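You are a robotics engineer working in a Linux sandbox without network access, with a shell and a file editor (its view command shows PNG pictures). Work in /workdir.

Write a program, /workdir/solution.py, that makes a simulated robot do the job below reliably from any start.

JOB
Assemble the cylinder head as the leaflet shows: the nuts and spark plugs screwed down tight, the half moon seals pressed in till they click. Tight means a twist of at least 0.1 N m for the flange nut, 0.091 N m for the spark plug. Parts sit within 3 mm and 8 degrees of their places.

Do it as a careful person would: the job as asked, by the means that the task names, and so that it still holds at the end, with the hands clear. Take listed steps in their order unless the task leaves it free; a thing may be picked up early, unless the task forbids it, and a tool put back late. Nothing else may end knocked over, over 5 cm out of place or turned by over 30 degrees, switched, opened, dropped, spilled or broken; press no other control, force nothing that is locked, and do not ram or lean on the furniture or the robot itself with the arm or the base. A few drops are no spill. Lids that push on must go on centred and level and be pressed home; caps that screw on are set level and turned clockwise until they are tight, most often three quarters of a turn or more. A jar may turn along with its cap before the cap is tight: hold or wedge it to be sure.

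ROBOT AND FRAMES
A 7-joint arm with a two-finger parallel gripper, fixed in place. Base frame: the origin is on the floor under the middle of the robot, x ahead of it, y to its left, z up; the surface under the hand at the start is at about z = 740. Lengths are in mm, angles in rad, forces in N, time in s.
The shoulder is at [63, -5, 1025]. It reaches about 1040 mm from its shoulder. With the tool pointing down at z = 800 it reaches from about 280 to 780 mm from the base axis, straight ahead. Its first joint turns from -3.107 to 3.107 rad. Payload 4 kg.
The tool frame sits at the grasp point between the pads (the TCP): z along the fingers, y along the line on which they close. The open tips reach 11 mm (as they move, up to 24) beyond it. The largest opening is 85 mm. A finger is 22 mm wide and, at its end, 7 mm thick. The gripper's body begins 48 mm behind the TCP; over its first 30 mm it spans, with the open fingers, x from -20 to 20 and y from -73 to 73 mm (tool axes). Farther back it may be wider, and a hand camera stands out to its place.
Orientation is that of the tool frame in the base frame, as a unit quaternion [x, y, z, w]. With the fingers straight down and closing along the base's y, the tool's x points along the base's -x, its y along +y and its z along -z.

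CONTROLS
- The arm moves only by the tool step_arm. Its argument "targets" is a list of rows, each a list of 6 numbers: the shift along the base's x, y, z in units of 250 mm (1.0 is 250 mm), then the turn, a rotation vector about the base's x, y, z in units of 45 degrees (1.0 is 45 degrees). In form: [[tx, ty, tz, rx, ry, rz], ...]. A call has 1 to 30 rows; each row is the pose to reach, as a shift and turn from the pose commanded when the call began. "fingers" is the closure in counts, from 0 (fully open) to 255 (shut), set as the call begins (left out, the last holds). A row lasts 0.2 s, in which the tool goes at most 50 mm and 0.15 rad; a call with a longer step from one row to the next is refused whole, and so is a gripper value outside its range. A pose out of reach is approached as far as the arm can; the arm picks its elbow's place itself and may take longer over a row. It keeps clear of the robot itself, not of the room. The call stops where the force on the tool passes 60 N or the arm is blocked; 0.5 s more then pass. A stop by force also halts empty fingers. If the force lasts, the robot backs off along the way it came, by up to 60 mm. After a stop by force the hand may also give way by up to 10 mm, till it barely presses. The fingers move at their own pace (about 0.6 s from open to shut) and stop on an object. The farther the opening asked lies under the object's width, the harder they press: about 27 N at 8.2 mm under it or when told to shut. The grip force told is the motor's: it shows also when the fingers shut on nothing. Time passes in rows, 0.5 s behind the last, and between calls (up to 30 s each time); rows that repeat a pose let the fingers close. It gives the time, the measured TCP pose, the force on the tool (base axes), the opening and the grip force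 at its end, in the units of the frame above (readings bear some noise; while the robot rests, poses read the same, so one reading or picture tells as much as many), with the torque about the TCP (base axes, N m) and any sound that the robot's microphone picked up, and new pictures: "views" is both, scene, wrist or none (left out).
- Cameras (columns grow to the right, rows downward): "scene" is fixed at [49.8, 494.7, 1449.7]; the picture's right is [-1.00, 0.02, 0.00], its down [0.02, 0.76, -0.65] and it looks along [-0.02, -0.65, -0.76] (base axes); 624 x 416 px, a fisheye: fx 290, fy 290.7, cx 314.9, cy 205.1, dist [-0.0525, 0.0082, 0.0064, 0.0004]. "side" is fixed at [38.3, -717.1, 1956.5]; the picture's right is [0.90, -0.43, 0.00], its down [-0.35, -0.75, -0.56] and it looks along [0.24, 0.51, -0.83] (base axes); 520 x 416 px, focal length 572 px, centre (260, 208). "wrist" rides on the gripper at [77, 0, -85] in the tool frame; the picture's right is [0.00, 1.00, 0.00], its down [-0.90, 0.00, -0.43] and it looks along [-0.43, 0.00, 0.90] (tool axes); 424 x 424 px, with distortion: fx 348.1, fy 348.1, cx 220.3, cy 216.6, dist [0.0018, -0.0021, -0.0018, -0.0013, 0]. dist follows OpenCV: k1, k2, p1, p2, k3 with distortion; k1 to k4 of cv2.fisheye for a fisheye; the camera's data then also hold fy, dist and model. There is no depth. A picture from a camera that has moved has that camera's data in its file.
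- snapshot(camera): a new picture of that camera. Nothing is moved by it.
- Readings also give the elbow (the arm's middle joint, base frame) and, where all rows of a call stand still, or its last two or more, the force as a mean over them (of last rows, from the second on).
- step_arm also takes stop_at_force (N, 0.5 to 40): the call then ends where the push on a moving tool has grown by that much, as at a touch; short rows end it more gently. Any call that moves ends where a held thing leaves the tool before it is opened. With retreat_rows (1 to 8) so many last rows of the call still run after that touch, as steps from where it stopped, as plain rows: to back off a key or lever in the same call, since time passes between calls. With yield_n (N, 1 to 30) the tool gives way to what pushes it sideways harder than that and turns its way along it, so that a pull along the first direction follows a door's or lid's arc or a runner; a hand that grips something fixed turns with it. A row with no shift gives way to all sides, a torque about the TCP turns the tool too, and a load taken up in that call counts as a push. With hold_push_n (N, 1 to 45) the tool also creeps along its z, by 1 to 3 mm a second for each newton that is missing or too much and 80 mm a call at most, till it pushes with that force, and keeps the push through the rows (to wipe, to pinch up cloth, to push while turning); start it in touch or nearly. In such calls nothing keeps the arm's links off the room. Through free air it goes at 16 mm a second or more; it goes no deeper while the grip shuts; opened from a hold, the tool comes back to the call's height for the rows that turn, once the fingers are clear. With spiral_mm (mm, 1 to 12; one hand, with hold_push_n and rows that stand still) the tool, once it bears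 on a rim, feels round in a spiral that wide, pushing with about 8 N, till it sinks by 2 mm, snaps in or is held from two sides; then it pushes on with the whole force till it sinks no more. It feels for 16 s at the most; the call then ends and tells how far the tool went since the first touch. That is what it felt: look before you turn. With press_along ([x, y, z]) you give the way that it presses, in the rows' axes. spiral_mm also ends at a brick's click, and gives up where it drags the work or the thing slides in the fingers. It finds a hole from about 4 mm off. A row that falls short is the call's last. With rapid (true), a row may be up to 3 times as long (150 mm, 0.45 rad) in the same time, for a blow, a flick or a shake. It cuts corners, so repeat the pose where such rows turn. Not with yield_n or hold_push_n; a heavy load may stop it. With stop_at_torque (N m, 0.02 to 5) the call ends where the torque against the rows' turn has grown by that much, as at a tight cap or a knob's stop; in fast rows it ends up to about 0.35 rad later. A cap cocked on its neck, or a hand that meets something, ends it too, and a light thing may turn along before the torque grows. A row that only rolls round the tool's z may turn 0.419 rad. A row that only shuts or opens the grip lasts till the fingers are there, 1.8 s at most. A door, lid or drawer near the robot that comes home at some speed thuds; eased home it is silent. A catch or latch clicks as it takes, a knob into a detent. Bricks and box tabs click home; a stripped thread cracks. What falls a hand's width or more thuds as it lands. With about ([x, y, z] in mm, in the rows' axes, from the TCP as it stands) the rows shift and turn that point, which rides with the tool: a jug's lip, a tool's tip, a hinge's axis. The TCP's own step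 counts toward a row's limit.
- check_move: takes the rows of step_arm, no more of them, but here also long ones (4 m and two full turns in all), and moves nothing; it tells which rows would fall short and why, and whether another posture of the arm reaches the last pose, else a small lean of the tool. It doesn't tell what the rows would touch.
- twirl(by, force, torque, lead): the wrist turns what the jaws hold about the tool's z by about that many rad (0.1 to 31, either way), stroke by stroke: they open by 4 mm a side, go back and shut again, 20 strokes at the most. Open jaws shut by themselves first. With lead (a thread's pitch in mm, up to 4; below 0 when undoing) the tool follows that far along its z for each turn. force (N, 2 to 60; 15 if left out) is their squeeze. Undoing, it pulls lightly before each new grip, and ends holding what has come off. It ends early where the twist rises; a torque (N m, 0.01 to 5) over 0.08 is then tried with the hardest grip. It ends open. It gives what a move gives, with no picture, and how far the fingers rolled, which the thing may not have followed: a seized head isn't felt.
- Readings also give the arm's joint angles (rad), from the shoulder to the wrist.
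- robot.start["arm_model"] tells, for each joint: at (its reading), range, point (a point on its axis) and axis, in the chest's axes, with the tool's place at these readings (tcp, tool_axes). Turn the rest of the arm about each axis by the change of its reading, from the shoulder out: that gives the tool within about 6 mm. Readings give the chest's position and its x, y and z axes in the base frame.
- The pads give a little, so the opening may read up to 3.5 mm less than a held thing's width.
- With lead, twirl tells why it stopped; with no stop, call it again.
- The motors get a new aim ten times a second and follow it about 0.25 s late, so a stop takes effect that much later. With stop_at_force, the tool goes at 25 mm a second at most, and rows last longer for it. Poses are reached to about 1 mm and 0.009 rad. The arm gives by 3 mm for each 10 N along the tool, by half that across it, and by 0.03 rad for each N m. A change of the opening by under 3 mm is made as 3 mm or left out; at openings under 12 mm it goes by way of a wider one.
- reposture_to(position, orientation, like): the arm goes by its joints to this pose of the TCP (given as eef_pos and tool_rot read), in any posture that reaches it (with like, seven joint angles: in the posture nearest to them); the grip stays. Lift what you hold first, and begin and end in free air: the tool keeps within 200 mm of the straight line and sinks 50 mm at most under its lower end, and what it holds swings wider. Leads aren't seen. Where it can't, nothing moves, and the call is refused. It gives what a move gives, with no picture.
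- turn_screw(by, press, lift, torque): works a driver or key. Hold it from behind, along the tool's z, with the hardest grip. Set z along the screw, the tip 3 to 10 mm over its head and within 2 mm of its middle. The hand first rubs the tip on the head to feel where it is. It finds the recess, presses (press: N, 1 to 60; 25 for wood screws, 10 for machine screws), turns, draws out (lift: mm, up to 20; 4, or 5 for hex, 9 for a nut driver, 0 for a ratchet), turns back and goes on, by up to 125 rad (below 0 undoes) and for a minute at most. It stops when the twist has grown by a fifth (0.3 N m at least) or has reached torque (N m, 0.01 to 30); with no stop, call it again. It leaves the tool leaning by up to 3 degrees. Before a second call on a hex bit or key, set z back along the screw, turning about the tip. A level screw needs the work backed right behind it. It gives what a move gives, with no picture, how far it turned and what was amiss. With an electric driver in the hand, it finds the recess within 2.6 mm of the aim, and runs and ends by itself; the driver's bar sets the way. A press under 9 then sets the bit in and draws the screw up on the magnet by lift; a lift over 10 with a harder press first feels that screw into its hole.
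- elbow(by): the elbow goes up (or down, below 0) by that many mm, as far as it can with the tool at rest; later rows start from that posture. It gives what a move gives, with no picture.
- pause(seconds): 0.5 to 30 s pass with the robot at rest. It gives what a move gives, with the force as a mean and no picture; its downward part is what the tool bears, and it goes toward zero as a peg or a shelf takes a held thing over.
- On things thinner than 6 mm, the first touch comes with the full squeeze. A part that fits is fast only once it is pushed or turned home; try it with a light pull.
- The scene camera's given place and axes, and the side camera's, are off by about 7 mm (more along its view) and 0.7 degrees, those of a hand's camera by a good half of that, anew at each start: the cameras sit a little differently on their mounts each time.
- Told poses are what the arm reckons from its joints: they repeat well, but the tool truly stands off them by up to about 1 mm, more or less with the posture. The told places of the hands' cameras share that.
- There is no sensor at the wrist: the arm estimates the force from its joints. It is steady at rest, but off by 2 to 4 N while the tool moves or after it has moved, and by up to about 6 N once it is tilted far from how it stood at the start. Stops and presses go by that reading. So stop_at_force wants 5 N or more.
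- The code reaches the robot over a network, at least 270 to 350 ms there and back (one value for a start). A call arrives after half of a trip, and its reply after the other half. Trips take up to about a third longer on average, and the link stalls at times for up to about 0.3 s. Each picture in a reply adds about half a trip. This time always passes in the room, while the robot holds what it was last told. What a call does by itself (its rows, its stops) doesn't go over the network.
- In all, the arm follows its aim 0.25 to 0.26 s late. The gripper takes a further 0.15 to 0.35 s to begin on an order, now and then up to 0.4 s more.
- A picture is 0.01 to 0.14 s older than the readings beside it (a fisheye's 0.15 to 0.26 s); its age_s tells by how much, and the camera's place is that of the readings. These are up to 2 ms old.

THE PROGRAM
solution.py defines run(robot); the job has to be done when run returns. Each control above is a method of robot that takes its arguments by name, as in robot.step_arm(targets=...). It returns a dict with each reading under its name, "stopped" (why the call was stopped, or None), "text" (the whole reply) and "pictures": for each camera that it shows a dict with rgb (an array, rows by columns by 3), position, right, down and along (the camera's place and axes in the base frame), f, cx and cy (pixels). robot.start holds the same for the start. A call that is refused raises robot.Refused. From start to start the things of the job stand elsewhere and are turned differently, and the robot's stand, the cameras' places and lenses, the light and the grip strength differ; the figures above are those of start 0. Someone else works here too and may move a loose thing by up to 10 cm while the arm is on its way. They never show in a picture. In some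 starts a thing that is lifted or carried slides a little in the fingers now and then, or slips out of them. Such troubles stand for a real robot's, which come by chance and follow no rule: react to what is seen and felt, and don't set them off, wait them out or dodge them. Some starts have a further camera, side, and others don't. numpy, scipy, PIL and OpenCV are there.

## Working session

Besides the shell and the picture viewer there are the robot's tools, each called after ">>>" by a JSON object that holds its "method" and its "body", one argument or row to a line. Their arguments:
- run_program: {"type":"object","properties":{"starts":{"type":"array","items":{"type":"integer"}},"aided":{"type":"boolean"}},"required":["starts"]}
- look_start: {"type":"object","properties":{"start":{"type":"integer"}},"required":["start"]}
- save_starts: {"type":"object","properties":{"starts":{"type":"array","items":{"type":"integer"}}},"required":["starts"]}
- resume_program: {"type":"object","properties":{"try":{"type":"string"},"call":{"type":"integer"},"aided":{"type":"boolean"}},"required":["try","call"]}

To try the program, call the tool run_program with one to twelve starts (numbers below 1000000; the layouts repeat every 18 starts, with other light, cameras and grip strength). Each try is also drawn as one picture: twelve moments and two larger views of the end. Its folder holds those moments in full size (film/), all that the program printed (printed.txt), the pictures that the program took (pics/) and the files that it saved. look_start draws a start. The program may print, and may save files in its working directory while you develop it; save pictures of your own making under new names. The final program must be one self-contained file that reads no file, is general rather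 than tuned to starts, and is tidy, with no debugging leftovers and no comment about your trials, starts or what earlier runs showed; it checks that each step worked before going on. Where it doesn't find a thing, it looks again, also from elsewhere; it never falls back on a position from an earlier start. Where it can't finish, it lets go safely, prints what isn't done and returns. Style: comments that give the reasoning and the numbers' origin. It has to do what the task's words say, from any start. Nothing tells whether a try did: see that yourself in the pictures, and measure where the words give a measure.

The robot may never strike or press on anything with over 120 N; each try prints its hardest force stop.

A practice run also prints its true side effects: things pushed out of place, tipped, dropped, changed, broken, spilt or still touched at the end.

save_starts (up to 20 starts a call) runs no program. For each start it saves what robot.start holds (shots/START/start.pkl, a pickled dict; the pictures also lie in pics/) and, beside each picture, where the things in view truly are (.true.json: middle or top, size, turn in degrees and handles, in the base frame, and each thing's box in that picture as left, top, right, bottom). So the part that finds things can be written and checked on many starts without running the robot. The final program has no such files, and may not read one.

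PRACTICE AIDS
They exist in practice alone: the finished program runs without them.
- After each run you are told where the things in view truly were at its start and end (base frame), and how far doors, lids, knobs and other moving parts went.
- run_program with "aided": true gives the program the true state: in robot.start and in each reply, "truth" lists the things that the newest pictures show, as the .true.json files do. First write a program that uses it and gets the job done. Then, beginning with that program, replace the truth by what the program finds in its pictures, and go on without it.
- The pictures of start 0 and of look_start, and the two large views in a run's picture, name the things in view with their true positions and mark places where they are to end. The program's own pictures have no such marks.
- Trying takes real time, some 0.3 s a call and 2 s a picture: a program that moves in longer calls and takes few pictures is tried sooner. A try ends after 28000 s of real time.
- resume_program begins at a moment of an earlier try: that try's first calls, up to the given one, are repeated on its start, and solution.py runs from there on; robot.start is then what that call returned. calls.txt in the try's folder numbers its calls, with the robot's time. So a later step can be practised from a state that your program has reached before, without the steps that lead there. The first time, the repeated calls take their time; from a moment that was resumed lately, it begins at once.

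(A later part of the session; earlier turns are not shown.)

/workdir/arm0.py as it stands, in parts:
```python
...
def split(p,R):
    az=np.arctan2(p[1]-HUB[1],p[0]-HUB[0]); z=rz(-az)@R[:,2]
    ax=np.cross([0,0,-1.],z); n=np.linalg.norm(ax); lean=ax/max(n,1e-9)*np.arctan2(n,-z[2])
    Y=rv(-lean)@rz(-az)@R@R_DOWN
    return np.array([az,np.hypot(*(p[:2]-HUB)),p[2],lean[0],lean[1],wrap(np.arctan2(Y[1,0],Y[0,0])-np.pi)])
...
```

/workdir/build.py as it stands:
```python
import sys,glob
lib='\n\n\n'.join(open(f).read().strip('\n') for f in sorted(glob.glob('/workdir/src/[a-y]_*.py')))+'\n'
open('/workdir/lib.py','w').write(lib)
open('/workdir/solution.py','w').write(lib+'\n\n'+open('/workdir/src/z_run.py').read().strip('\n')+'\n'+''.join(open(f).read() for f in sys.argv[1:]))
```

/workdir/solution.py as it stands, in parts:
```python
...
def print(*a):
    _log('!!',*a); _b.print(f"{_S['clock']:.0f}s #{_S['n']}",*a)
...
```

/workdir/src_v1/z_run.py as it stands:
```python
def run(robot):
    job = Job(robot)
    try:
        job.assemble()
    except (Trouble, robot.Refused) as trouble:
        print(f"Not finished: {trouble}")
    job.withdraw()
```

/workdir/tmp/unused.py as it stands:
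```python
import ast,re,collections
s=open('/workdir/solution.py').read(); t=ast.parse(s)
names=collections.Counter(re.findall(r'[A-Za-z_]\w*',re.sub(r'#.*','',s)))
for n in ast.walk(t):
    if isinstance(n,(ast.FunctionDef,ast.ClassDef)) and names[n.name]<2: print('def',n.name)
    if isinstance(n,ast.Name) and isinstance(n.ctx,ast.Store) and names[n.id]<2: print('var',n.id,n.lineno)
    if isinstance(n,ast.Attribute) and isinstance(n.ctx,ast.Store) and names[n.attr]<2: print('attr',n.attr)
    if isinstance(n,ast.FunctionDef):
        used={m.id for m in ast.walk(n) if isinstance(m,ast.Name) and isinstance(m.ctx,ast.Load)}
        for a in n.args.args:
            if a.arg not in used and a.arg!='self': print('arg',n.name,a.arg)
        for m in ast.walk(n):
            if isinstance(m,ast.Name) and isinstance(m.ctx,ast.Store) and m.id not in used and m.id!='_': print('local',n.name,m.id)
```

```bash
cd /workdir && sed -n 281,530p src/g_job.py; cat src/z_run.py; cat exp/trace.py
```

```text
        self.jaws(squeeze(grip), views="wrist")
        excess = self.arm.width - grip.width
        if self.arm.width < squeeze(grip) + 1.5 or square and not -4.5 < excess < (4.5 if shape is NUT else 2):
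            self.failed.append(grip.T)
            self.jaws(grip.opening)
            raise Trouble(f"the jaws did not shut on the {shape.name} as they should")
        # The jaws centre the part and square it up; across them it stays where the arm met it.
        short = apply(inv(self.arm.T), grip.T[:3, 3]) * [1, 0, 1]
        self.held, self.grip = Thing(shape, shifted(grip.g, short)), grip
        self.scene.loose = [thing for thing in self.scene.loose if thing is not part]
        self.as_seen = self.in_hand(self.held.T, [0]).T
        self.slide(shifted(self.arm.T, Z * 30), 10)

    def in_hand(self, g, drops):
        """Where the camera sees the held part in the tool frame; it is sought at g and so many mm lower."""
        view = self.picture()
        across = 0.25 if view.tool[2, 2] < -0.99 else 2         # a part slides the way its weight pulls
        fits = [Fit(self.held.shape, shifted(view.tool @ g, -Z * drop), [view], [across, 0.3, 4, 0.01, 0.03, 0.01],
                    (6, 4, 2, 2), axes=view.tool[:3, :3]) for drop in drops]
        best = max(fits, key=lambda fit: fit.match + 0.03 * (fit is fits[0]))
        return Thing(self.held.shape, inv(view.tool) @ best.T, best.match)

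    def allow_for_sliding(self):
        """Compares the held part with how it was last seen; that way the model's own errors drop out."""
        seen = self.in_hand(self.as_seen, [0, 3, 6])
        slide = (seen.at - self.as_seen[:3, 3]) * [1, 0, 1]
        if seen.merit > CLEAR and norm(slide) > 0.9:
            self.held.T, self.as_seen = shifted(self.held.T, slide), seen.T

    def put_down(self):
        """Lays the held part on a free spot."""
        for _ in range(3):
            T = self.planner.putting_down(self.held.shape, self.grip._replace(g=self.held.T), self.arm.T[:3, 3])
            if T is None:
                break
            self.go(shifted(T, Z * 25))
            self.feel(shifted(T, Z * 25), shifted(T, -Z * 20), 7)
            part = Thing(self.held.shape, self.arm.T @ self.held.T, 2)
            if self.arm.stopped and self.arm.T[2, 3] < T[2, 3] + 8:
                self.release()
                return self.scene.loose.append(part)
            self.planner.shunned.append(part.at)    # something lies there that was not seen, or the bench ends
        raise Trouble(f"there is no room to put the {self.held.shape.name} down")

    def release(self):
        self.held = None
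        self.jaws(self.grip.opening)
        self.slide(backed(self.arm.T, HOVER), 15)

    # ------------------------------------------------------------ fitting a part

    def carry_to(self, seat):
        """Brings the held part over its seat, clear of the studs, and checks there that the head has not been
        moved and whether the part has slid. Returns the tool pose that has the part on its seat."""
        shape, head = self.held.shape, self.scene.head
        for attempt in range(3):
            _, turned = self.planner.placing(shape, seat, self.grip)
            if turned is None:
                raise Trouble(f"the hand can't get to the {shape.name}'s place")
            rise = STUD_TOP + 20 - shape.body.lowest(seat)
            self.go(shifted(head.T @ turned @ inv(self.held.T), Z * rise), views="wrist")
            self.allow_for_sliding()
            view = self.picture()
            check = self.fit_head([view], [(shape.body, view.tool @ self.held.T)])
            # One picture places the seat to 2 mm or so.
            moved = norm(apply(check.T, seat[:3, 3]) - apply(head.T, seat[:3, 3]))
            if check.match > 0.35 and moved < 2.5 + 2 * attempt:
                return head.T @ turned @ inv(self.held.T)
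            self.measure_head(shape, seat)
        raise Trouble("the cylinder head could not be measured")

    def set_in(self, seat):
        """Lowers the held part on to its seat, or on to the start of its thread."""
        shape = self.held.shape
        entry = HANDLING[shape].entry
        # Heights over the seat: where the way down ends, and under which the part has gone in. The arm gives
        # by 2 mm under the force of a touch, so the way ends that much below where it is to stop.
        goal, caught = {NUT: (entry - 3, entry + 2.5), PLUG: (2, entry - 3), SEAL: (-3, 8),
                        CAMSHAFT: (-3, 4)}.get(shape, (-2.5, entry - 5))
        for _ in range(3):
            T = self.carry_to(seat)
            slid = max(0, (T @ self.grip.g)[2, 3] - (T @ self.held.T)[2, 3])
            start, end = shifted(T, Z * (entry + 8)), shifted(T, Z * (goal - slid))
            self.slide(start, 5, rest=1, stop_at_force=12)
            self.feel(start, end, 9 if shape is CAMSHAFT else 6, 3)
            # A nut sinks by only 2 mm where it is centred on its stud, too little to tell by its height.
            if shape is NUT or shape in (TAPPET, CAP, PLUG) and self.arm.T[2, 3] > T[2, 3] + caught:
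                self.arm.stand(3, hold_push_n=8, spiral_mm=3, press_along=[0, 0, -1])
                self.check_hold()
            if shape is SEAL and self.arm.T[2, 3] < T[2, 3] + entry - 4:
                self.feel(self.arm.T, end, 15, 2)       # wedged in, it stays when it is let go
            height = self.arm.T[2, 3] - T[2, 3]
            if shape is NUT and goal - slid - 2 < height < caught:      # the stud tells where it sits in the jaws
                self.held.T = shifted(self.held.T, Z * (height - entry))
                return
            if shape is not NUT and height < caught:
                return
            self.slide(shifted(self.arm.T, Z * (entry + 15 - min(height, 0))), 10)
            self.measure_head(shape, seat)
        raise Trouble(f"the {shape.name} won't go into its place")

    def screw_down(self, shape, seat, found):
        """Turns a nut or a plug till the twist rises; True if it did. found is its pose in the head's frame if it
        has been let go. The first try asks for half as much again as the task, for the doubt in the arm's
        reading; a later one for a quarter more, in case the pads slipped on the plug's ceramic."""
        head = self.scene.head
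        if self.held:
            g, self.held = self.held.T, None
        else:
            part = Thing(shape, head.T @ levelled(pose(seat[:3, 3], found[:3, :3]), found[2, 3]))
            _, self.grip = cheapest([(grip.cost, grip) for grip in fitting_grips(part)],
                                    lambda grip: self.planner.effort(grip.T, grip))
            if not self.grip:
                raise Trouble(f"the hand can't get at the {shape.name}")
            self.reach_for(part, self.grip)
            g = self.grip.g
        while True:
            # The hand follows the thread whether the part does or not, so it is let go 3 mm past the seat at most.
            left = (self.arm.T @ g)[2, 3] - (head.T @ seat)[2, 3] + 3
            self.arm.note(self.robot.twirl(by=float(np.clip(2 * np.pi * left / LEAD, 3, 31)), lead=LEAD,
                                           torque=TIGHT[shape] * (1.5 if found is None else 1.25)))
            sunk = left - ((self.arm.T @ g)[2, 3] - (head.T @ seat)[2, 3] + 3)
            if self.arm.stopped or left - sunk < 1 or sunk < 0.5:
                break
            if g[2, 3] > self.grip.g[2, 3] + 1:         # it had slid in the jaws; now that it is on, take it deeper
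                self.feel(self.arm.T, backed(self.arm.T, self.grip.g[2, 3] - g[2, 3]), 6, 2)
                g = self.grip.g
        # The jaws end 8 mm wider than what they held; that tells a nut from a bare stud.
        tight = "torque asked" in self.arm.stopped and self.arm.width > self.grip.width + 4
        if tight:       # a last nip, as far as the pads hold; the arm's reading of the twist may be 0.04 N m off
            self.arm.note(self.robot.twirl(by=0.5, lead=LEAD, torque=2 * TIGHT[shape]))
        self.slide(backed(self.arm.T, HOVER), 15)
        return tight

    def press_home(self, seat):
        """Presses a seal in with the shut fingers; True if it has clicked. A push fit takes up to 30 N, and the
        arm's reading of the force may be 4 N off."""
        if self.held:
            self.release()
        H = self.scene.head.T
        T = min((tool_at(apply(H @ seat, Z * 8.7), side * H[:3, 0], -Z, 0) for side in SIDES), key=strain)
        self.go(backed(T, 20), 0)
        self.feel(backed(T, 20), backed(T, -4), 7, 3)
        self.arm.stand(12, hold_push_n=36)
        self.slide(backed(T, HOVER), 15)
        return "snap" in self.arm.heard or "click" in self.arm.heard

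    def fasten(self, shape, seat, found):
        """Does what makes a part that is in its place fast there. True if the hand felt or heard it go home."""
        if shape is SEAL:
            return self.press_home(seat)
        if shape in TIGHT:
            return self.screw_down(shape, seat, found)
        if not self.held:       # it is stuck above its seat: take it out and set it in anew
            part = Thing(shape, self.scene.head.T @ found)
            grip = self.planner.direct(part, seat, lambda grip: True)
            if not grip:
                raise Trouble(f"the hand can't get at the {shape.name}")
            self.pick(part, grip)
            self.set_in(seat)
        bears = (self.arm.T @ self.held.T)[2, 3] < (self.scene.head.T @ seat)[2, 3] + 2
        self.release()
        return bears

    def install(self, shape, seat):
        """Fits one part and checks it. After a mishap it goes on from wherever the part turns out to be."""
        placed, firm, found, self.searches = False, 0, None, 0      # firm: how often in a row it felt home
        for attempt in range(TRIES):
            try:
                if self.lost and self.scene.head_gap(self.lost.at) < 20:
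                    self.fallen.add(self.lost.shape)
                if not placed and not self.held and shape in self.fallen:       # it may have dropped into this seat
                    found = self.scene.examine(self.measure_head(shape, seat, attempt), shape, seat)
                    placed = found is not None
                if not placed:
                    if not self.held:
                        self.fetch(shape, seat)
                    self.arm.heard = ""
                    self.set_in(seat)
                    placed, firm, found = True, 0, None
                if self.held or found is not None:
                    last, found = found, None
                    firm = firm + 1 if self.fasten(shape, seat, last) else 0
                found = self.scene.examine(self.measure_head(shape, seat, attempt), shape, seat)
                if found is None:
                    placed, self.lost = False, self.lost or Thing(shape, self.scene.head.T @ seat)
                    raise Trouble(f"the {shape.name} has left its place")
                self.lost = None
                # The pictures tell a height to about 3 mm, so the hand has the first say. A part that needs no
                # fastening may also have dropped into its seat as it was let go.
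                above = found[2, 3] - seat[2, 3]
                if above < 2 + 1.5 * firm if firm else above < 1 and shape in (TAPPET, CAMSHAFT, CAP):
                    return self.scene.fitted.append((shape, seat))
                print(f"The {shape.name} is not home yet.")
            except self.mishaps as trouble:
                print(f"Trying again: {trouble}.")
                self.recover()
        raise Stuck(f"the {shape.name} could not be fitted")

    def recover(self):
        """Draws the hand back, and lays down what it holds so that the next try begins afresh."""
        try:
            if self.held:
                self.slide(shifted(self.arm.T, Z * 30), 10)
                self.put_down()
            else:
                self.slide(backed(self.arm.T, 30), 15)
        except self.mishaps as trouble:
            print(f"Trying again: {trouble}.")

    def insist(self, action):
        """Does something that moves no part, up to five times."""
        for _ in range(5):
            try:
                return action()
            except self.mishaps as trouble:
                print(f"Trying again: {trouble}.")
                self.arm.rise(HIGH)
        raise Stuck("the bench can't be made out")

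    def assemble(self):
        self.insist(self.survey)
        for shape, seat in STEPS:
            if self.scene.fitted and self.scene.fitted[-1][0] is not shape:
                self.before = self.scene.head.T, self.insist(lambda: self.portray(self.scene.head.T))
            self.install(shape, seat)

    def withdraw(self):
        """Takes the hand up and clear. A part that is still held is lowered till it bears, and let go."""
        if self.held:
            down = shifted(self.arm.T, Z * (TABLE - self.arm.T[2, 3]))
            self.arm.follow(line_path(self.arm.T, down, 5), stop_at_force=7)
            self.jaws(self.grip.opening)
        self.arm.rise(HIGH)

    def left_to_do(self):
        done = len(self.scene.fitted) if self.scene else 0
        names = collections.Counter(shape.name for shape, _ in STEPS[done:])
        return ", ".join(f"{count} x {name}" for name, count in names.items())


def run(robot):
    job = Job(robot)
    try:
        job.assemble()
        print("The cylinder head is assembled.")
    except Exception as trouble:        # whatever the cause, the hand lets go safely
        print(f"Not finished: {trouble}. Still to fit: {job.left_to_do()}.")
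    job.withdraw()

# ---- development tracing
import pickle as _pk, builtins as _b, traceback as _tb, time as _time, sys as _sys
np.set_printoptions(precision=2,suppress=True,linewidth=220)
_S=dict(n=0,job=None,clock=0,truth={})
_STD=('clock','eef_pos','tool_rot','ft_force','ft_torque','grip_width','gripper_force','joint angles','elbow',"joints allow a turn about the tool's z of",'chest position','chest axes')
_NAMES={'bucket tappet':TAPPET,'cam bearing cap':CAP,'camshaft':CAMSHAFT,'flange nut':NUT,'half moon seal':SEAL,'spark plug':PLUG,'cylinder head':HEAD}
def _log(*a):
    with open('log.txt','a') as f: _b.print(*a,file=f)
def print(*a):
    _log('!!',*a); _b.print(f"{_S['clock']:.0f}s #{_S['n']}",*a)
def _show(T): return np.r_[T[:3,3],np.degrees(Rotation.from_matrix(T[:3,:3]).as_euler('xyz'))].round(1)
def _true(shape,p):
    L=[t for t in _S.get('last',[]) if _NAMES.get(t['name']) is shape]
    if not L: return ''
    t=min(L,key=lambda t:norm(t['centre']-p)); return f"TRUE d={(np.array(t['centre'])-p).round(1)} yaw {t['yaw']} tilt {t['tilt']}"
class _Proxy:
    def __init__(s,r): s.r=r; s.start=r.start; s.Refused=r.Refused
    def __getattr__(s,name):
        def call(**k):
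            if _S['clock']>_S.get('budget',3000): raise SystemError('dev budget')
            rep=getattr(s.r,name)(**k); _S['n']+=1; _S['clock']=rep['clock']; j=_S['job']
            f=_sys._getframe(1); who=[]
            while f:
                if f.f_code.co_name not in('follow','drive','feel','slide','call','wrapped','run','assemble','install','<listcomp>','_run','<module>') and 'self' in f.f_locals and isinstance(f.f_locals['self'],Job): who.append(f.f_code.co_name)
                f=f.f_back
            extra=[l.split('; the commanded')[0] for l in rep['text'].split('\n') if l.split(':')[0] not in _STD and 'picture' not in l]
            T=pose(rep['eef_pos'],Rotation.from_quat(rep['tool_rot']).as_matrix()); tip=T[:3,3]+tip_reach(rep['grip_width'])*T[:3,2]
            H=j.scene.head.T if j and j.scene else np.eye(4)
            _log(f"#{_S['n']} {rep['clock']:.0f}s {'<'.join(who[:3])} {name if name!='step_arm' else len(k['targets'])}",{a:b for a,b in k.items() if a not in('targets','views')} or '',apply(inv(H),tip).round(1),'F',(rep['ft_force']@H[:3,:3]).round(1),'w',rep['grip_width'],'PIC' if rep.get('pictures') else '',*[e[:230] for e in extra])
            if rep.get('pictures'):
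                _S['last']=rep.get('truth',[])
                _pk.dump(dict(rep,tag='<'.join(who[:3]),n=_S['n'],mount=j.mount.T,wood=j.mount.wood,fitted=[(s.name,T) for s,T in j.scene.fitted] if j.scene else [],losses=j.scene.losses if j.scene else [],held=j.held and (j.held.shape.name,j.held.T),things=[(t.shape.name,t.T,t.merit) for t in j.scene.things()] if j.scene else []),open(f"v{_S['n']:04d}.pkl",'wb'))
            return rep
        return call
def _wrap(cls,name,after):
    f=getattr(cls,name)
    def wrapped(self,*a,**k):
        t=_time.process_time(); r=f(self,*a,**k); _log(f'   {name} ({_time.process_time()-t:.1f}s cpu):',*after(self,a,r)); return r
    setattr(cls,name,wrapped)
def _thing(t): return f'{t.shape.name} {_show(t.T)} m{t.merit:.2f} {_true(t.shape,t.at)}' if t else 'None'
_wrap(Job,'survey',lambda s,a,r:[_show(inv(s.mount.told)@s.mount.T)]+['\n      '+_thing(t) for t in s.scene.things()]+[_pk.dump((s.scene.plan.edges,s.scene.plan.bare),open('plan.pkl','wb')) or ''])
_wrap(Scene,'review',lambda s,a,r:['was',_thing(a[1]),'\n       now',_thing(r)])
_wrap(Scene,'scan',lambda s,a,r:[_thing(t) for t in r])
_wrap(Planner,'direct',lambda s,a,r:[r and (_show(r.g),r.opening)])
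_wrap(Planner,'restaging',lambda s,a,r:[r and (_show(r.g),r.opening,r.cost,np.array(s.laying(a[0].shape,r)))])
_wrap(Planner,'dragging',lambda s,a,r:[r and (_show(r[0]),r[1])])
_wrap(Planner,'putting_down',lambda s,a,r:[r is not None and _show(r)])
_wrap(Job,'in_hand',lambda s,a,r:[_show(pose(r.at-s.held.at,r.T[:3,:3]@s.held.T[:3,:3].T)),f'm{r.merit:.2f}',_true(r.shape,apply(s.arm.T,s.held.at))])
_wrap(Job,'measure_head',lambda s,a,r:[_show(s.scene.head.T),_true(HEAD,apply(s.scene.head.T,[0,-23.5,62.5]))])
_wrap(Scene,'seek',lambda s,a,r:[r])
_wrap(Scene,'changes',lambda s,a,r:[_thing(t) for t in r])
_wrap(Scene,'examine',lambda s,a,r:[a[1].name,r is not None and _show(inv(a[2])@r),np.round(getattr(s,'evidence',0),2),_true(a[1],apply(s.head.T,a[2][:3,3]))])
_Fit=Fit.__init__
def _fit(self,shape,T,views,*a,**k):
    _Fit(self,shape,T,views,*a,**k); who=_sys._getframe(1).f_code.co_name
    if who in _LOUD: _log(f'      fit {who} {shape.name} n{len(views)} d={_show(inv(T)@self.T)} m{self.match:.2f} seen{self.seen}')
_wrap(Scene,'puzzle_out',lambda s,a,r:[a[2],_thing(r)])
_LOUD=('reach_for','fit_head')
Fit.__init__=_fit
_init=Job.__init__
def _jinit(self,robot): _S['job']=self; _init(self,robot)
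Job.__init__=_jinit
_run=run
def run(robot):
    try: _run(_Proxy(robot))
    except Exception: print(_tb.format_exc()[-900:])
    print('end')
```

```bash
cd /workdir && ./py build.py && awk 'length>120' solution.py | wc -l && ./py tmp/unused.py; grep -n -i -E "truth|open\(|pickle|start [0-9]|trial|earlier run" solution.py; wc solution.py; ./py -c "import solution; print('ok')"; cp solution.py tmp/solution_0905.py
```

```text
0
def run
  2112  15568 114045 solution.py
ok
```

>>> {"method": "run_program", "body": {
  "starts": [1008,1009,1010,1011,1012,1013]
}}

```text
start 1008: the program ran to its end; ended at 2016 s after 316 calls; force stops 0; side effects: none; picture: runs/046_start1008/film.png
truly, at the start (base frame, mm): cylinder head middle [389.0, 34.0, 803.0], turned 97.0 degrees; bucket tappet middle [406.0, 336.0, 761.0], turned -175.0 degrees; bucket tappet middle [404.0, 292.0, 761.0], turned -95.0 degrees; bucket tappet middle [475.0, 357.0, 761.0], turned -95.0 degrees; bucket tappet middle [451.0, 296.0, 761.0], turned 65.0 degrees; camshaft middle [450.0, -235.0, 781.0], turned 0.0 degrees; cam bearing cap middle [284.0, -329.0, 749.0], turned 0.0 degrees; cam bearing cap middle [532.0, -311.0, 758.0], turned -112.0 degrees; flange nut middle [456.0, -331.0, 754.0], turned -54.0 degrees; flange nut middle [577.0, -358.0, 754.0], turned -117.0 degrees; flange nut middle [374.0, -426.0, 745.0], turned -72.0 degrees; flange nut middle [541.0, -83.0, 745.0], turned 86.0 degrees; spark plug middle [335.0, 369.0, 782.0], turned -95.0 degrees; spark plug middle [329.0, 299.0, 782.0], turned -95.0 degrees; half moon seal middle [524.0, 219.0, 748.0], turned -94.0 degrees; half moon seal middle [581.0, 113.0, 749.0], turned 129.0 degrees
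truly, at the end (base frame, mm): cylinder head middle [389.0, 34.0, 803.0], turned 97.0 degrees; bucket tappet middle [353.0, 133.0, 813.0], turned -129.0 degrees; bucket tappet middle [377.0, -71.0, 813.0], turned 144.0 degrees; bucket tappet middle [370.0, -15.0, 813.0], turned 147.0 degrees; bucket tappet middle [360.0, 78.0, 813.0], turned 126.0 degrees; camshaft middle [365.0, 32.0, 838.0], turned 97.0 degrees; cam bearing cap middle [374.0, -44.0, 847.0], turned -84.0 degrees; cam bearing cap middle [357.0, 106.0, 847.0], turned -83.0 degrees; flange nut middle [382.0, 109.0, 862.0], turned -10.0 degrees; flange nut middle [399.0, -40.0, 862.0], turned -131.0 degrees; flange nut middle [332.0, 103.0, 862.0], turned -12.0 degrees; flange nut middle [349.0, -46.0, 862.0], turned 47.0 degrees; spark plug middle [444.0, 101.0, 827.0], turned -142.0 degrees; spark plug middle [458.0, -18.0, 827.0], turned -142.0 degrees; half moon seal middle [348.0, 181.0, 830.0], turned -83.0 degrees; half moon seal middle [383.0, -119.0, 830.0], turned 97.0 degrees
Trying again: the tappet is no longer where it was.
Trying again: the bearing cap slipped out of the jaws.
Trying again: a bearing cap lies where the hand can't get at it.
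Trying again: a bearing cap lies where the hand can't get at it.
The cylinder head is assembled.

start 1009: the program ran to its end; ended at 2010 s after 327 calls; force stops 0; side effects: none; picture: runs/046_start1009/film.png
truly, at the start (base frame, mm): cylinder head middle [542.0, -174.0, 803.0], turned -71.0 degrees; bucket tappet middle [534.0, 120.0, 761.0], turned -21.0 degrees; bucket tappet middle [515.0, 75.0, 761.0], turned -90.0 degrees; bucket tappet middle [580.0, 145.0, 761.0], turned -90.0 degrees; bucket tappet middle [580.0, 75.0, 761.0], turned -90.0 degrees; camshaft middle [550.0, -435.0, 781.0], turned 0.0 degrees; cam bearing cap middle [426.0, -555.0, 758.0], turned 162.0 degrees; cam bearing cap middle [693.0, -523.0, 756.0], turned -47.0 degrees; flange nut middle [590.0, -529.0, 754.0], turned 135.0 degrees; flange nut middle [386.0, -341.0, 745.0], turned -3.0 degrees; flange nut middle [470.0, -601.0, 747.0], turned -14.0 degrees; flange nut middle [505.0, -663.0, 745.0], turned -143.0 degrees; spark plug middle [440.0, 145.0, 782.0], turned -90.0 degrees; spark plug middle [440.0, 75.0, 782.0], turned -90.0 degrees; half moon seal middle [382.0, 57.0, 749.0], turned 11.0 degrees; half moon seal middle [634.0, 98.0, 758.0], turned 31.0 degrees
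truly, at the end (base frame, mm): cylinder head middle [542.0, -174.0, 803.0], turned -71.0 degrees; bucket tappet middle [550.0, -121.0, 813.0], turned -115.0 degrees; bucket tappet middle [598.0, -264.0, 813.0], turned -170.0 degrees; bucket tappet middle [532.0, -68.0, 813.0], turned -174.0 degrees; bucket tappet middle [580.0, -210.0, 813.0], turned -164.0 degrees; camshaft middle [565.0, -166.0, 838.0], turned 109.0 degrees; cam bearing cap middle [589.0, -237.0, 847.0], turned 108.0 degrees; cam bearing cap middle [541.0, -95.0, 847.0], turned 109.0 degrees; flange nut middle [613.0, -229.0, 862.0], turned 121.0 degrees; flange nut middle [565.0, -245.0, 862.0], turned 1.0 degrees; flange nut middle [517.0, -103.0, 862.0], turned 122.0 degrees; flange nut middle [565.0, -87.0, 862.0], turned -179.0 degrees; spark plug middle [464.0, -137.0, 827.0], turned -130.0 degrees; spark plug middle [503.0, -250.0, 827.0], turned -130.0 degrees; half moon seal middle [614.0, -309.0, 830.0], turned 108.0 degrees; half moon seal middle [517.0, -23.0, 830.0], turned 109.0 degrees
Trying again: the tappet slipped out of the jaws.
Trying again: the jaws did not shut on the half moon seal as they should.
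The cylinder head is assembled.

start 1010: the program ran to its end; ended at 1906 s after 304 calls; force stops 0; side effects: none; picture: runs/046_start1010/film.png
truly, at the start (base frame, mm): cylinder head middle [470.0, 350.0, 803.0], turned -83.0 degrees; bucket tappet middle [227.0, 559.0, 761.0], turned 41.0 degrees; bucket tappet middle [276.0, 523.0, 761.0], turned -45.0 degrees; bucket tappet middle [272.0, 619.0, 761.0], turned -45.0 degrees; bucket tappet middle [322.0, 569.0, 761.0], turned -45.0 degrees; camshaft middle [661.0, 187.0, 781.0], turned 45.0 degrees; cam bearing cap middle [738.0, -53.0, 749.0], turned 104.0 degrees; cam bearing cap middle [728.0, 46.0, 758.0], turned -73.0 degrees; flange nut middle [682.0, 119.0, 754.0], turned 134.0 degrees; flange nut middle [597.0, 13.0, 745.0], turned -170.0 degrees; flange nut middle [754.0, 204.0, 754.0], turned -124.0 degrees; flange nut middle [797.0, 3.0, 745.0], turned 76.0 degrees; spark plug middle [173.0, 520.0, 782.0], turned -45.0 degrees; spark plug middle [223.0, 470.0, 782.0], turned -45.0 degrees; half moon seal middle [169.0, 650.0, 749.0], turned 151.0 degrees; half moon seal middle [356.0, 741.0, 749.0], turned 175.0 degrees
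truly, at the end (base frame, mm): cylinder head middle [470.0, 350.0, 803.0], turned -83.0 degrees; bucket tappet middle [489.0, 399.0, 813.0], turned 57.0 degrees; bucket tappet middle [499.0, 306.0, 813.0], turned -14.0 degrees; bucket tappet middle [481.0, 455.0, 813.0], turned -17.0 degrees; bucket tappet middle [506.0, 250.0, 813.0], turned -13.0 degrees; camshaft middle [494.0, 353.0, 838.0], turned 97.0 degrees; cam bearing cap middle [503.0, 279.0, 847.0], turned -83.0 degrees; cam bearing cap middle [485.0, 427.0, 847.0], turned 97.0 degrees; flange nut middle [478.0, 275.0, 862.0], turned 170.0 degrees; flange nut middle [527.0, 281.0, 862.0], turned -132.0 degrees; flange nut middle [510.0, 430.0, 862.0], turned -70.0 degrees; flange nut middle [460.0, 424.0, 862.0], turned 110.0 degrees; spark plug middle [401.0, 402.0, 827.0], turned -81.0 degrees; spark plug middle [415.0, 283.0, 827.0], turned -85.0 degrees; half moon seal middle [476.0, 502.0, 830.0], turned 97.0 degrees; half moon seal middle [511.0, 202.0, 830.0], turned 97.0 degrees
The cylinder head is assembled.

start 1011: the program ran to its end; ended at 1952 s after 301 calls; force stops 0; side effects: none; picture: runs/046_start1011/film.png
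truly, at the start (base frame, mm): cylinder head middle [410.0, -17.0, 803.0], turned -92.0 degrees; bucket tappet middle [405.0, 330.0, 761.0], turned 56.0 degrees; bucket tappet middle [415.0, 260.0, 761.0], turned -92.0 degrees; bucket tappet middle [481.0, 329.0, 761.0], turned -92.0 degrees; bucket tappet middle [468.0, 286.0, 761.0], turned -102.0 degrees; camshaft middle [450.0, -235.0, 781.0], turned 0.0 degrees; cam bearing cap middle [409.0, -447.0, 749.0], turned 140.0 degrees; cam bearing cap middle [396.0, -332.0, 758.0], turned -99.0 degrees; flange nut middle [495.0, -307.0, 754.0], turned 150.0 degrees; flange nut middle [543.0, 66.0, 745.0], turned -79.0 degrees; flange nut middle [338.0, -370.0, 754.0], turned -40.0 degrees; flange nut middle [533.0, -463.0, 745.0], turned -12.0 degrees; spark plug middle [342.0, 332.0, 782.0], turned -92.0 degrees; spark plug middle [340.0, 262.0, 782.0], turned -92.0 degrees; half moon seal middle [422.0, 199.0, 750.0], turned -178.0 degrees; half moon seal middle [275.0, 236.0, 749.0], turned 38.0 degrees
truly, at the end (base frame, mm): cylinder head middle [410.0, -17.0, 803.0], turned -92.0 degrees; bucket tappet middle [437.0, 85.0, 813.0], turned 101.0 degrees; bucket tappet middle [431.0, -121.0, 813.0], turned 140.0 degrees; bucket tappet middle [433.0, -65.0, 813.0], turned 148.0 degrees; bucket tappet middle [436.0, 29.0, 813.0], turned -52.0 degrees; camshaft middle [434.0, -17.0, 838.0], turned 88.0 degrees; cam bearing cap middle [432.0, -93.0, 847.0], turned 89.0 degrees; cam bearing cap middle [436.0, 58.0, 847.0], turned 88.0 degrees; flange nut middle [411.0, 58.0, 862.0], turned -139.0 degrees; flange nut middle [457.0, -94.0, 862.0], turned -141.0 degrees; flange nut middle [461.0, 56.0, 862.0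], turned 40.0 degrees; flange nut middle [407.0, -92.0, 862.0], turned -19.0 degrees; spark plug middle [350.0, 44.0, 827.0], turned -150.0 degrees; spark plug middle [347.0, -76.0, 827.0], turned -122.0 degrees; half moon seal middle [430.0, -169.0, 830.0], turned 88.0 degrees; half moon seal middle [439.0, 133.0, 830.0], turned -91.0 degrees
Trying again: the jaws did not shut on the tappet as they should.
Trying again: the tappet slipped out of the jaws.
The cylinder head is assembled.

start 1012: the program ran to its end; ended at 1955 s after 312 calls; force stops 0; side effects: none; picture: runs/046_start1012/film.png
truly, at the start (base frame, mm): cylinder head middle [410.0, -382.0, 803.0], turned 64.0 degrees; bucket tappet middle [600.0, -146.0, 761.0], turned -71.0 degrees; bucket tappet middle [555.0, -161.0, 761.0], turned -141.0 degrees; bucket tappet middle [647.0, -193.0, 761.0], turned 86.0 degrees; bucket tappet middle [595.0, -212.0, 761.0], turned -141.0 degrees; camshaft middle [223.0, -555.0, 781.0], turned -45.0 degrees; cam bearing cap middle [131.0, -407.0, 749.0], turned 161.0 degrees; cam bearing cap middle [-32.0, -604.0, 749.0], turned -147.0 degrees; flange nut middle [129.0, -607.0, 754.0], turned -30.0 degrees; flange nut middle [257.0, -687.0, 754.0], turned -1.0 degrees; flange nut middle [245.0, -789.0, 745.0], turned 83.0 degrees; flange nut middle [40.0, -709.0, 745.0], turned 69.0 degrees; spark plug middle [562.0, -59.0, 782.0], turned -141.0 degrees; spark plug middle [508.0, -103.0, 782.0], turned -141.0 degrees; half moon seal middle [458.0, -79.0, 749.0], turned -139.0 degrees; half moon seal middle [750.0, -193.0, 750.0], turned 153.0 degrees
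truly, at the end (base frame, mm): cylinder head middle [410.0, -382.0, 803.0], turned 64.0 degrees; bucket tappet middle [368.0, -414.0, 813.0], turned -170.0 degrees; bucket tappet middle [343.0, -464.0, 813.0], turned 126.0 degrees; bucket tappet middle [434.0, -279.0, 813.0], turned -10.0 degrees; bucket tappet middle [409.0, -330.0, 813.0], turned 128.0 degrees; camshaft middle [388.0, -371.0, 838.0], turned 64.0 degrees; cam bearing cap middle [421.0, -304.0, 847.0], turned 64.0 degrees; cam bearing cap middle [355.0, -440.0, 847.0], turned -116.0 degrees; flange nut middle [399.0, -293.0, 862.0], turned -44.0 degrees; flange nut middle [443.0, -315.0, 862.0], turned 17.0 degrees; flange nut middle [333.0, -428.0, 862.0], turned -166.0 degrees; flange nut middle [378.0, -450.0, 862.0], turned 80.0 degrees; spark plug middle [439.0, -464.0, 827.0], turned 155.0 degrees; spark plug middle [492.0, -356.0, 827.0], turned -146.0 degrees; half moon seal middle [322.0, -507.0, 830.0], turned -116.0 degrees; half moon seal middle [454.0, -236.0, 830.0], turned 64.0 degrees
The cylinder head is assembled.

start 1013: the program ran to its end; ended at 1958 s after 302 calls; force stops 0; side effects: none; picture: runs/046_start1013/film.png
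truly, at the start (base frame, mm): cylinder head middle [358.0, -60.0, 803.0], turned -97.0 degrees; bucket tappet middle [365.0, 245.0, 761.0], turned -90.0 degrees; bucket tappet middle [370.0, 191.0, 761.0], turned 26.0 degrees; bucket tappet middle [430.0, 245.0, 761.0], turned -90.0 degrees; bucket tappet middle [430.0, 175.0, 761.0], turned -90.0 degrees; camshaft middle [400.0, -335.0, 781.0], turned 0.0 degrees; cam bearing cap middle [290.0, -569.0, 749.0], turned 7.0 degrees; cam bearing cap middle [494.0, -424.0, 758.0], turned -30.0 degrees; flange nut middle [435.0, -431.0, 754.0], turned 78.0 degrees; flange nut middle [512.0, -175.0, 745.0], turned -156.0 degrees; flange nut middle [553.0, -512.0, 745.0], turned -66.0 degrees; flange nut middle [407.0, -550.0, 745.0], turned -136.0 degrees; spark plug middle [290.0, 245.0, 782.0], turned -90.0 degrees; spark plug middle [290.0, 175.0, 782.0], turned -90.0 degrees; half moon seal middle [216.0, 234.0, 749.0], turned 180.0 degrees; half moon seal middle [570.0, 148.0, 749.0], turned -15.0 degrees
truly, at the end (base frame, mm): cylinder head middle [358.0, -60.0, 803.0], turned -97.0 degrees; bucket tappet middle [369.0, -165.0, 813.0], turned 139.0 degrees; bucket tappet middle [395.0, 39.0, 813.0], turned 72.0 degrees; bucket tappet middle [388.0, -16.0, 813.0], turned -38.0 degrees; bucket tappet middle [376.0, -109.0, 813.0], turned 150.0 degrees; camshaft middle [382.0, -63.0, 838.0], turned 83.0 degrees; cam bearing cap middle [373.0, -137.0, 847.0], turned -97.0 degrees; cam bearing cap middle [392.0, 12.0, 847.0], turned 83.0 degrees; flange nut middle [348.0, -134.0, 862.0], turned 96.0 degrees; flange nut middle [397.0, -141.0, 862.0], turned -146.0 degrees; flange nut middle [367.0, 15.0, 862.0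], turned -25.0 degrees; flange nut middle [416.0, 8.0, 862.0], turned -86.0 degrees; spark plug middle [304.0, 7.0, 827.0], turned -157.0 degrees; spark plug middle [289.0, -112.0, 827.0], turned -158.0 degrees; half moon seal middle [401.0, 87.0, 830.0], turned 83.0 degrees; half moon seal middle [363.0, -213.0, 830.0], turned 83.0 degrees
The cylinder head is assembled.
```

View /workdir/runs/046_start1008/film.png

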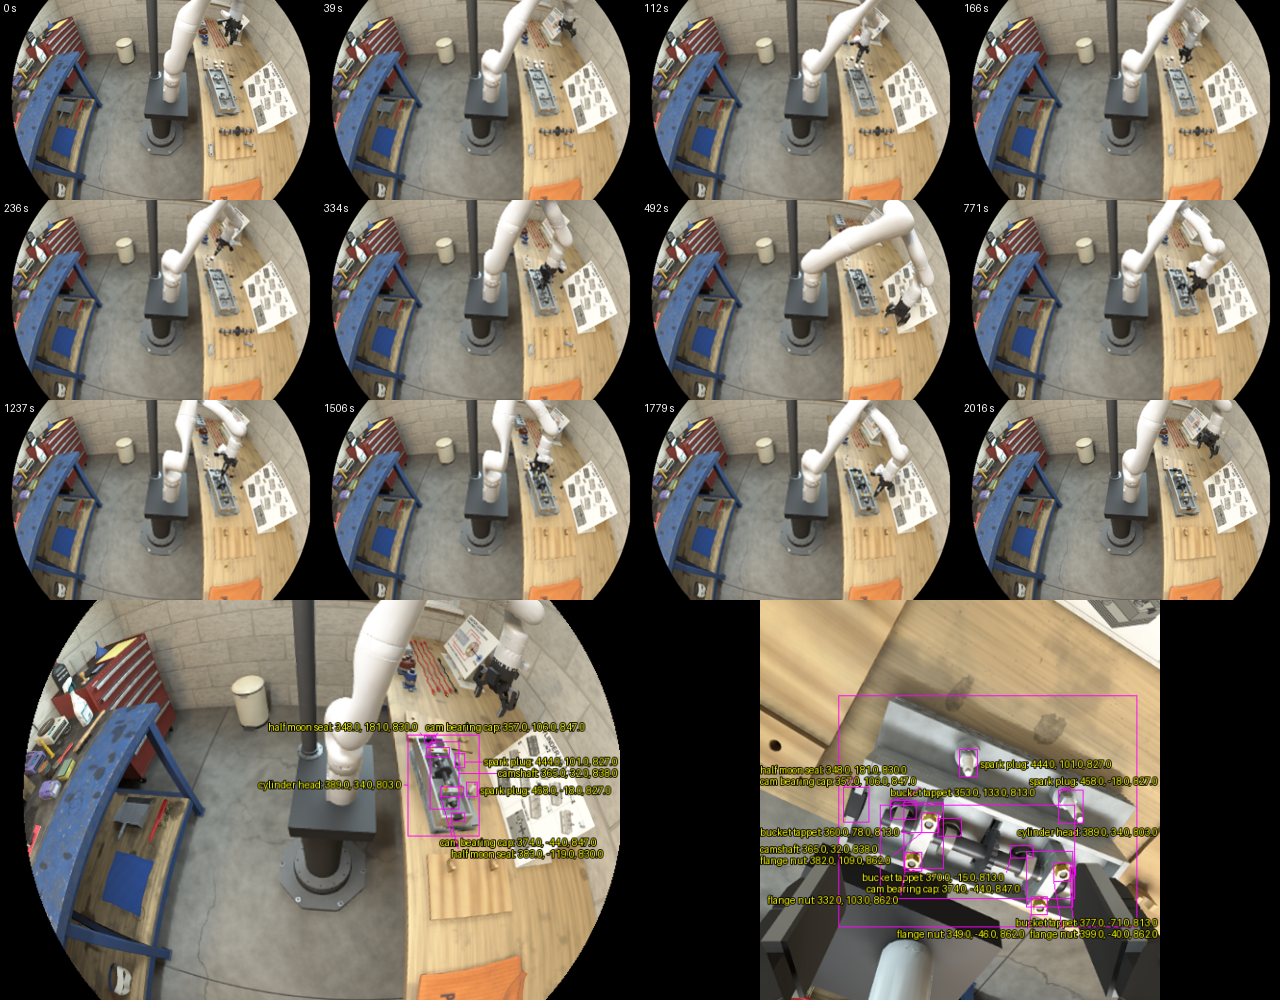

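```bash
cd /workdir; ls runs/046_start1008 runs/046_start1008/film; ls runs/046_start1008/pics | wc -l; head -30 runs/046_start1008/calls.txt | cut -c1-250; grep -n -i twirl runs/046_start1008/calls.txt | cut -c1-250; cat exp/t54.py
```

```text
runs/046_start1008:
calls.txt
film
film.png
pics
printed.txt
solution.py

runs/046_start1008/film:
00_0s.png
01_39s.png
02_112s.png
03_166s.png
04_236s.png
05_334s.png
06_492s.png
07_771s.png
08_1237s.png
09_1506s.png
10_1779s.png
11_2016s.png
336
1 1.1 s step_arm
2 9.2 s reposture_to
3 12.5 s step_arm
4 15.1 s step_arm
5 17.7 s step_arm
6 20.4 s step_arm
7 23.0 s step_arm
8 25.7 s step_arm
9 30.5 s step_arm
10 33.3 s step_arm
11 36.2 s step_arm
12 39.0 s step_arm
13 41.8 s step_arm
14 45.0 s step_arm
15 48.9 s step_arm
16 51.3 s step_arm
17 55.0 s step_arm
18 90.2 s step_arm
19 94.0 s step_arm
20 99.2 s step_arm
21 103.5 s step_arm
22 104.9 s step_arm
23 106.8 s step_arm
24 112.0 s step_arm
25 118.7 s step_arm
26 121.7 s step_arm
27 123.1 s step_arm
28 124.6 s step_arm
29 130.8 s step_arm
30 134.7 s step_arm
170:170 698.9 s twirl
171:171 770.9 s twirl
172:172 809.2 s twirl
173:173 821.4 s twirl
187:187 926.2 s twirl
188:188 997.5 s twirl
189:189 1035.6 s twirl
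190:190 1047.4 s twirl
206:206 1165.6 s twirl
207:207 1237.3 s twirl
208:208 1275.4 s twirl
209:209 1286.9 s twirl
224:224 1396.3 s twirl
225:225 1468.5 s twirl
226:226 1506.5 s twirl
227:227 1518.0 s twirl
295:295 1779.5 s twirl
296:296 1830.4 s twirl
297:297 1842.6 s twirl
310:310 1941.4 s twirl
311:311 1993.2 s twirl
312:312 2004.9 s twirl
# final true poses in the head's frame
import sys; sys.path.insert(0,'exp')
from dev import *
for run in sys.argv[1:]:
    last={}
    ns=numbers(run)
    for n in ns[-8:]:
        r=pickle.load(open(f'runs/{run}/v{n:04d}.pkl','rb'))
        hs=[t for t in r['truth'] if t['name']=='cylinder head']
        if hs: H=headpose(hs[0])
        for t in r['truth']:
            if t['name'] in NAMES:
                p=apply(inv(H),t['centre'])
                k=min(range(len(STEPS)),key=lambda k:norm(STEPS[k][1][:3,3]-p)+1e3*(STEPS[k][0] is not NAMES[t['name']]))
                last[k]=(norm(STEPS[k][1][:3,3]-p),t['tilt'])
    print(run,' '.join(f'{last[k][0]:.1f}/{last[k][1]}' if k in last else '-' for k in range(len(STEPS))))
```

```bash
cd /workdir && cat runs/046_start1008/printed.txt; ls runs/046_start1008/pics | grep png | tr '\n' ' '; sed -n 90,170p runs/046_start1008/calls.txt | tr '\n' ';'; cat mosaic.py
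```

```text
Trying again: the tappet is no longer where it was.
Trying again: the bearing cap slipped out of the jaws.
Trying again: a bearing cap lies where the hand can't get at it.
Trying again: a bearing cap lies where the hand can't get at it.
The cylinder head is assembled.
000_scene.png 000_side.png 000_wrist.png 004_wrist.png 005_wrist.png 007_wrist.png 008_wrist.png 010_wrist.png 011_wrist.png 013_wrist.png 014_wrist.png 016_wrist.png 017_wrist.png 019_wrist.png 020_wrist.png 022_wrist.png 023_wrist.png 025_wrist.png 028_wrist.png 029_wrist.png 031_wrist.png 034_wrist.png 035_wrist.png 037_wrist.png 040_wrist.png 042_wrist.png 049_wrist.png 050_wrist.png 052_wrist.png 053_wrist.png 055_wrist.png 058_wrist.png 060_wrist.png 067_wrist.png 068_wrist.png 069_wrist.png 070_wrist.png 072_wrist.png 074_wrist.png 077_wrist.png 083_wrist.png 084_wrist.png 085_wrist.png 087_wrist.png 088_wrist.png 090_wrist.png 093_wrist.png 099_wrist.png 100_wrist.png 101_wrist.png 102_wrist.png 104_wrist.png 105_wrist.png 106_wrist.png 107_wrist.png 108_wrist.png 111_wrist.png 113_wrist.png 118_wrist.png 119_wrist.png 120_wrist.png 126_wrist.png 127_wrist.png 128_wrist.png 129_wrist.png 130_wrist.png 131_wrist.png 133_wrist.png 134_wrist.png 135_wrist.png 137_wrist.png 139_wrist.png 142_wrist.png 143_wrist.png 144_wrist.png 145_wrist.png 146_wrist.png 149_wrist.png 151_wrist.png 156_wrist.png 158_wrist.png 159_wrist.png 160_wrist.png 163_wrist.png 164_wrist.png 166_wrist.png 167_wrist.png 169_wrist.png 172_wrist.png 179_wrist.png 180_wrist.png 182_wrist.png 184_wrist.png 186_wrist.png 191_wrist.png 192_wrist.png 195_wrist.png 196_wrist.png 197_wrist.png 198_wrist.png 199_wrist.png 200_wrist.png 201_wrist.png 203_wrist.png 205_wrist.png 218_wrist.png 219_wrist.png 220_wrist.png 221_wrist.png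 222_wrist.png 224_wrist.png 226_wrist.png 240_wrist.png 241_wrist.png 242_wrist.png 243_wrist.png 244_wrist.png 246_wrist.png 248_wrist.png 259_wrist.png 260_wrist.png 261_wrist.png 262_wrist.png 264_wrist.png 266_wrist.png 269_wrist.png 280_wrist.png 281_wrist.png 282_wrist.png 283_wrist.png 284_wrist.png 285_wrist.png 286_wrist.png 287_wrist.png 288_wrist.png 290_wrist.png 292_wrist.png 303_wrist.png 304_wrist.png 305_wrist.png 306_wrist.png 307_wrist.png 309_wrist.png 316_wrist.png 317_wrist.png 318_wrist.png 320_wrist.png 322_wrist.png 333_wrist.png 334_wrist.png 335_wrist.png 336_wrist.png 337_wrist.png 338_wrist.png 339_wrist.png 340_wrist.png 341_wrist.png 343_wrist.png 345_wrist.png 353_wrist.png 354_wrist.png 355_wrist.png 356_wrist.png 357_wrist.png 359_wrist.png 361_wrist.png 370_wrist.png 371_wrist.png 90 323.4 s step_arm;91 327.2 s step_arm;92 329.9 s step_arm;93 333.8 s step_arm;94 335.2 s step_arm;95 336.9 s step_arm;96 338.9 s step_arm;97 342.6 s step_arm;98 344.8 s step_arm;99 348.8 s step_arm;100 351.0 s step_arm;101 354.8 s step_arm;102 358.2 s step_arm;103 361.8 s step_arm;104 367.0 s step_arm;105 370.0 s step_arm;106 371.6 s step_arm;107 373.2 s step_arm;108 376.3 s step_arm;109 377.7 s step_arm;110 379.4 s step_arm;111 382.9 s step_arm;112 389.5 s step_arm;113 393.1 s step_arm;114 396.9 s step_arm;115 399.9 s step_arm;116 401.3 s step_arm;117 402.9 s step_arm;118 409.2 s step_arm;119 411.2 s step_arm;120 414.9 s step_arm;121 416.3 s step_arm;122 417.7 s step_arm;123 420.6 s step_arm;124 424.2 s step_arm;125 429.3 s step_arm;126 433.7 s step_arm;127 465.2 s step_arm;128 466.9 s step_arm;129 472.1 s step_arm;130 485.3 s step_arm;131 488.3 s step_arm;132 491.9 s step_arm;133 527.9 s step_arm;134 530.7 s step_arm;135 532.1 s step_arm;136 533.7 s step_arm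;137 541.2 s step_arm;138 543.6 s step_arm;139 546.4 s step_arm;140 547.8 s step_arm;141 549.6 s step_arm;142 554.9 s step_arm;143 558.5 s step_arm;144 561.5 s step_arm;145 564.3 s step_arm;146 565.7 s step_arm;147 567.3 s step_arm;148 571.4 s step_arm;149 573.3 s step_arm;150 577.0 s step_arm;151 578.4 s step_arm;152 579.8 s step_arm;153 582.9 s step_arm;154 586.5 s step_arm;155 592.1 s step_arm;156 593.6 s step_arm;157 597.5 s step_arm;158 599.7 s step_arm;159 603.5 s step_arm;160 607.1 s step_arm;161 610.7 s step_arm;162 612.8 s step_arm;163 615.6 s step_arm;164 617.2 s step_arm;165 618.8 s step_arm;166 624.4 s step_arm;167 626.3 s step_arm;168 627.9 s step_arm;169 634.7 s step_arm;170 698.9 s twirl;from fitlib import *
import sys
def runname(s): return f'006_start{s}' if s<9 else f'007_start{s}'
def mosaic(s,z=745,k=2.0):
    V=views(runname(s))
    xs=np.arange(1000,-150,-k); ys=np.arange(950,-950,-k)
    P=np.stack([*np.meshgrid(xs,ys,indexing='ij'),np.full((len(xs),len(ys)),z)],-1)
    out=np.zeros(P.shape,np.uint8); best=np.zeros(P.shape[:2])
    for v in V[1:12]:
        c=Cam(v['pictures']['wrist']); uv=c.proj(P).astype(np.float32)
        d=P-c.c; d/=np.linalg.norm(d,axis=2,keepdims=True)
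        ok=cv2.remap((~cv2.dilate(FM.astype(np.uint8),np.ones((9,9))).astype(bool)).astype(np.uint8),uv[...,0],uv[...,1],0)*(d@c.R[2]>.6)
        w=ok*-d[...,2]; im=cv2.remap(c.rgb,uv[...,0],uv[...,1],1); m=w>best; out[m]=im[m]; best[m]=w[m]
    return out
if __name__=='__main__':
    for j in range(3):
        sheet([mosaic(s) for s in range(6*j,6*j+6)],2,f'tmp/m{j}.png',1,list(range(6*j,6*j+6)))
```

```bash
cd /workdir && cat > tmp/sh.py <<'E'
import sys,glob,cv2,numpy as np
run,a,b=sys.argv[1],int(sys.argv[2]),int(sys.argv[3])
fs=[f for f in sorted(glob.glob(f'runs/{run}/pics/*_wrist.png')) if a<=int(f.split('/')[-1][:3])<=b]
ims=[]
for f in fs:
    im=cv2.resize(cv2.imread(f),(320,320),interpolation=cv2.INTER_AREA); cv2.putText(im,f.split('/')[-1][:3],(4,16),0,.55,(0,0,255),2); ims.append(im)
while len(ims)%5: ims.append(np.zeros_like(ims[0]))
cv2.imwrite('tmp/a.png',np.vstack([np.hstack(ims[i:i+5]) for i in range(0,len(ims),5)]))
E
./py tmp/sh.py 046_start1008 126 172
```

```text
(no output)
```

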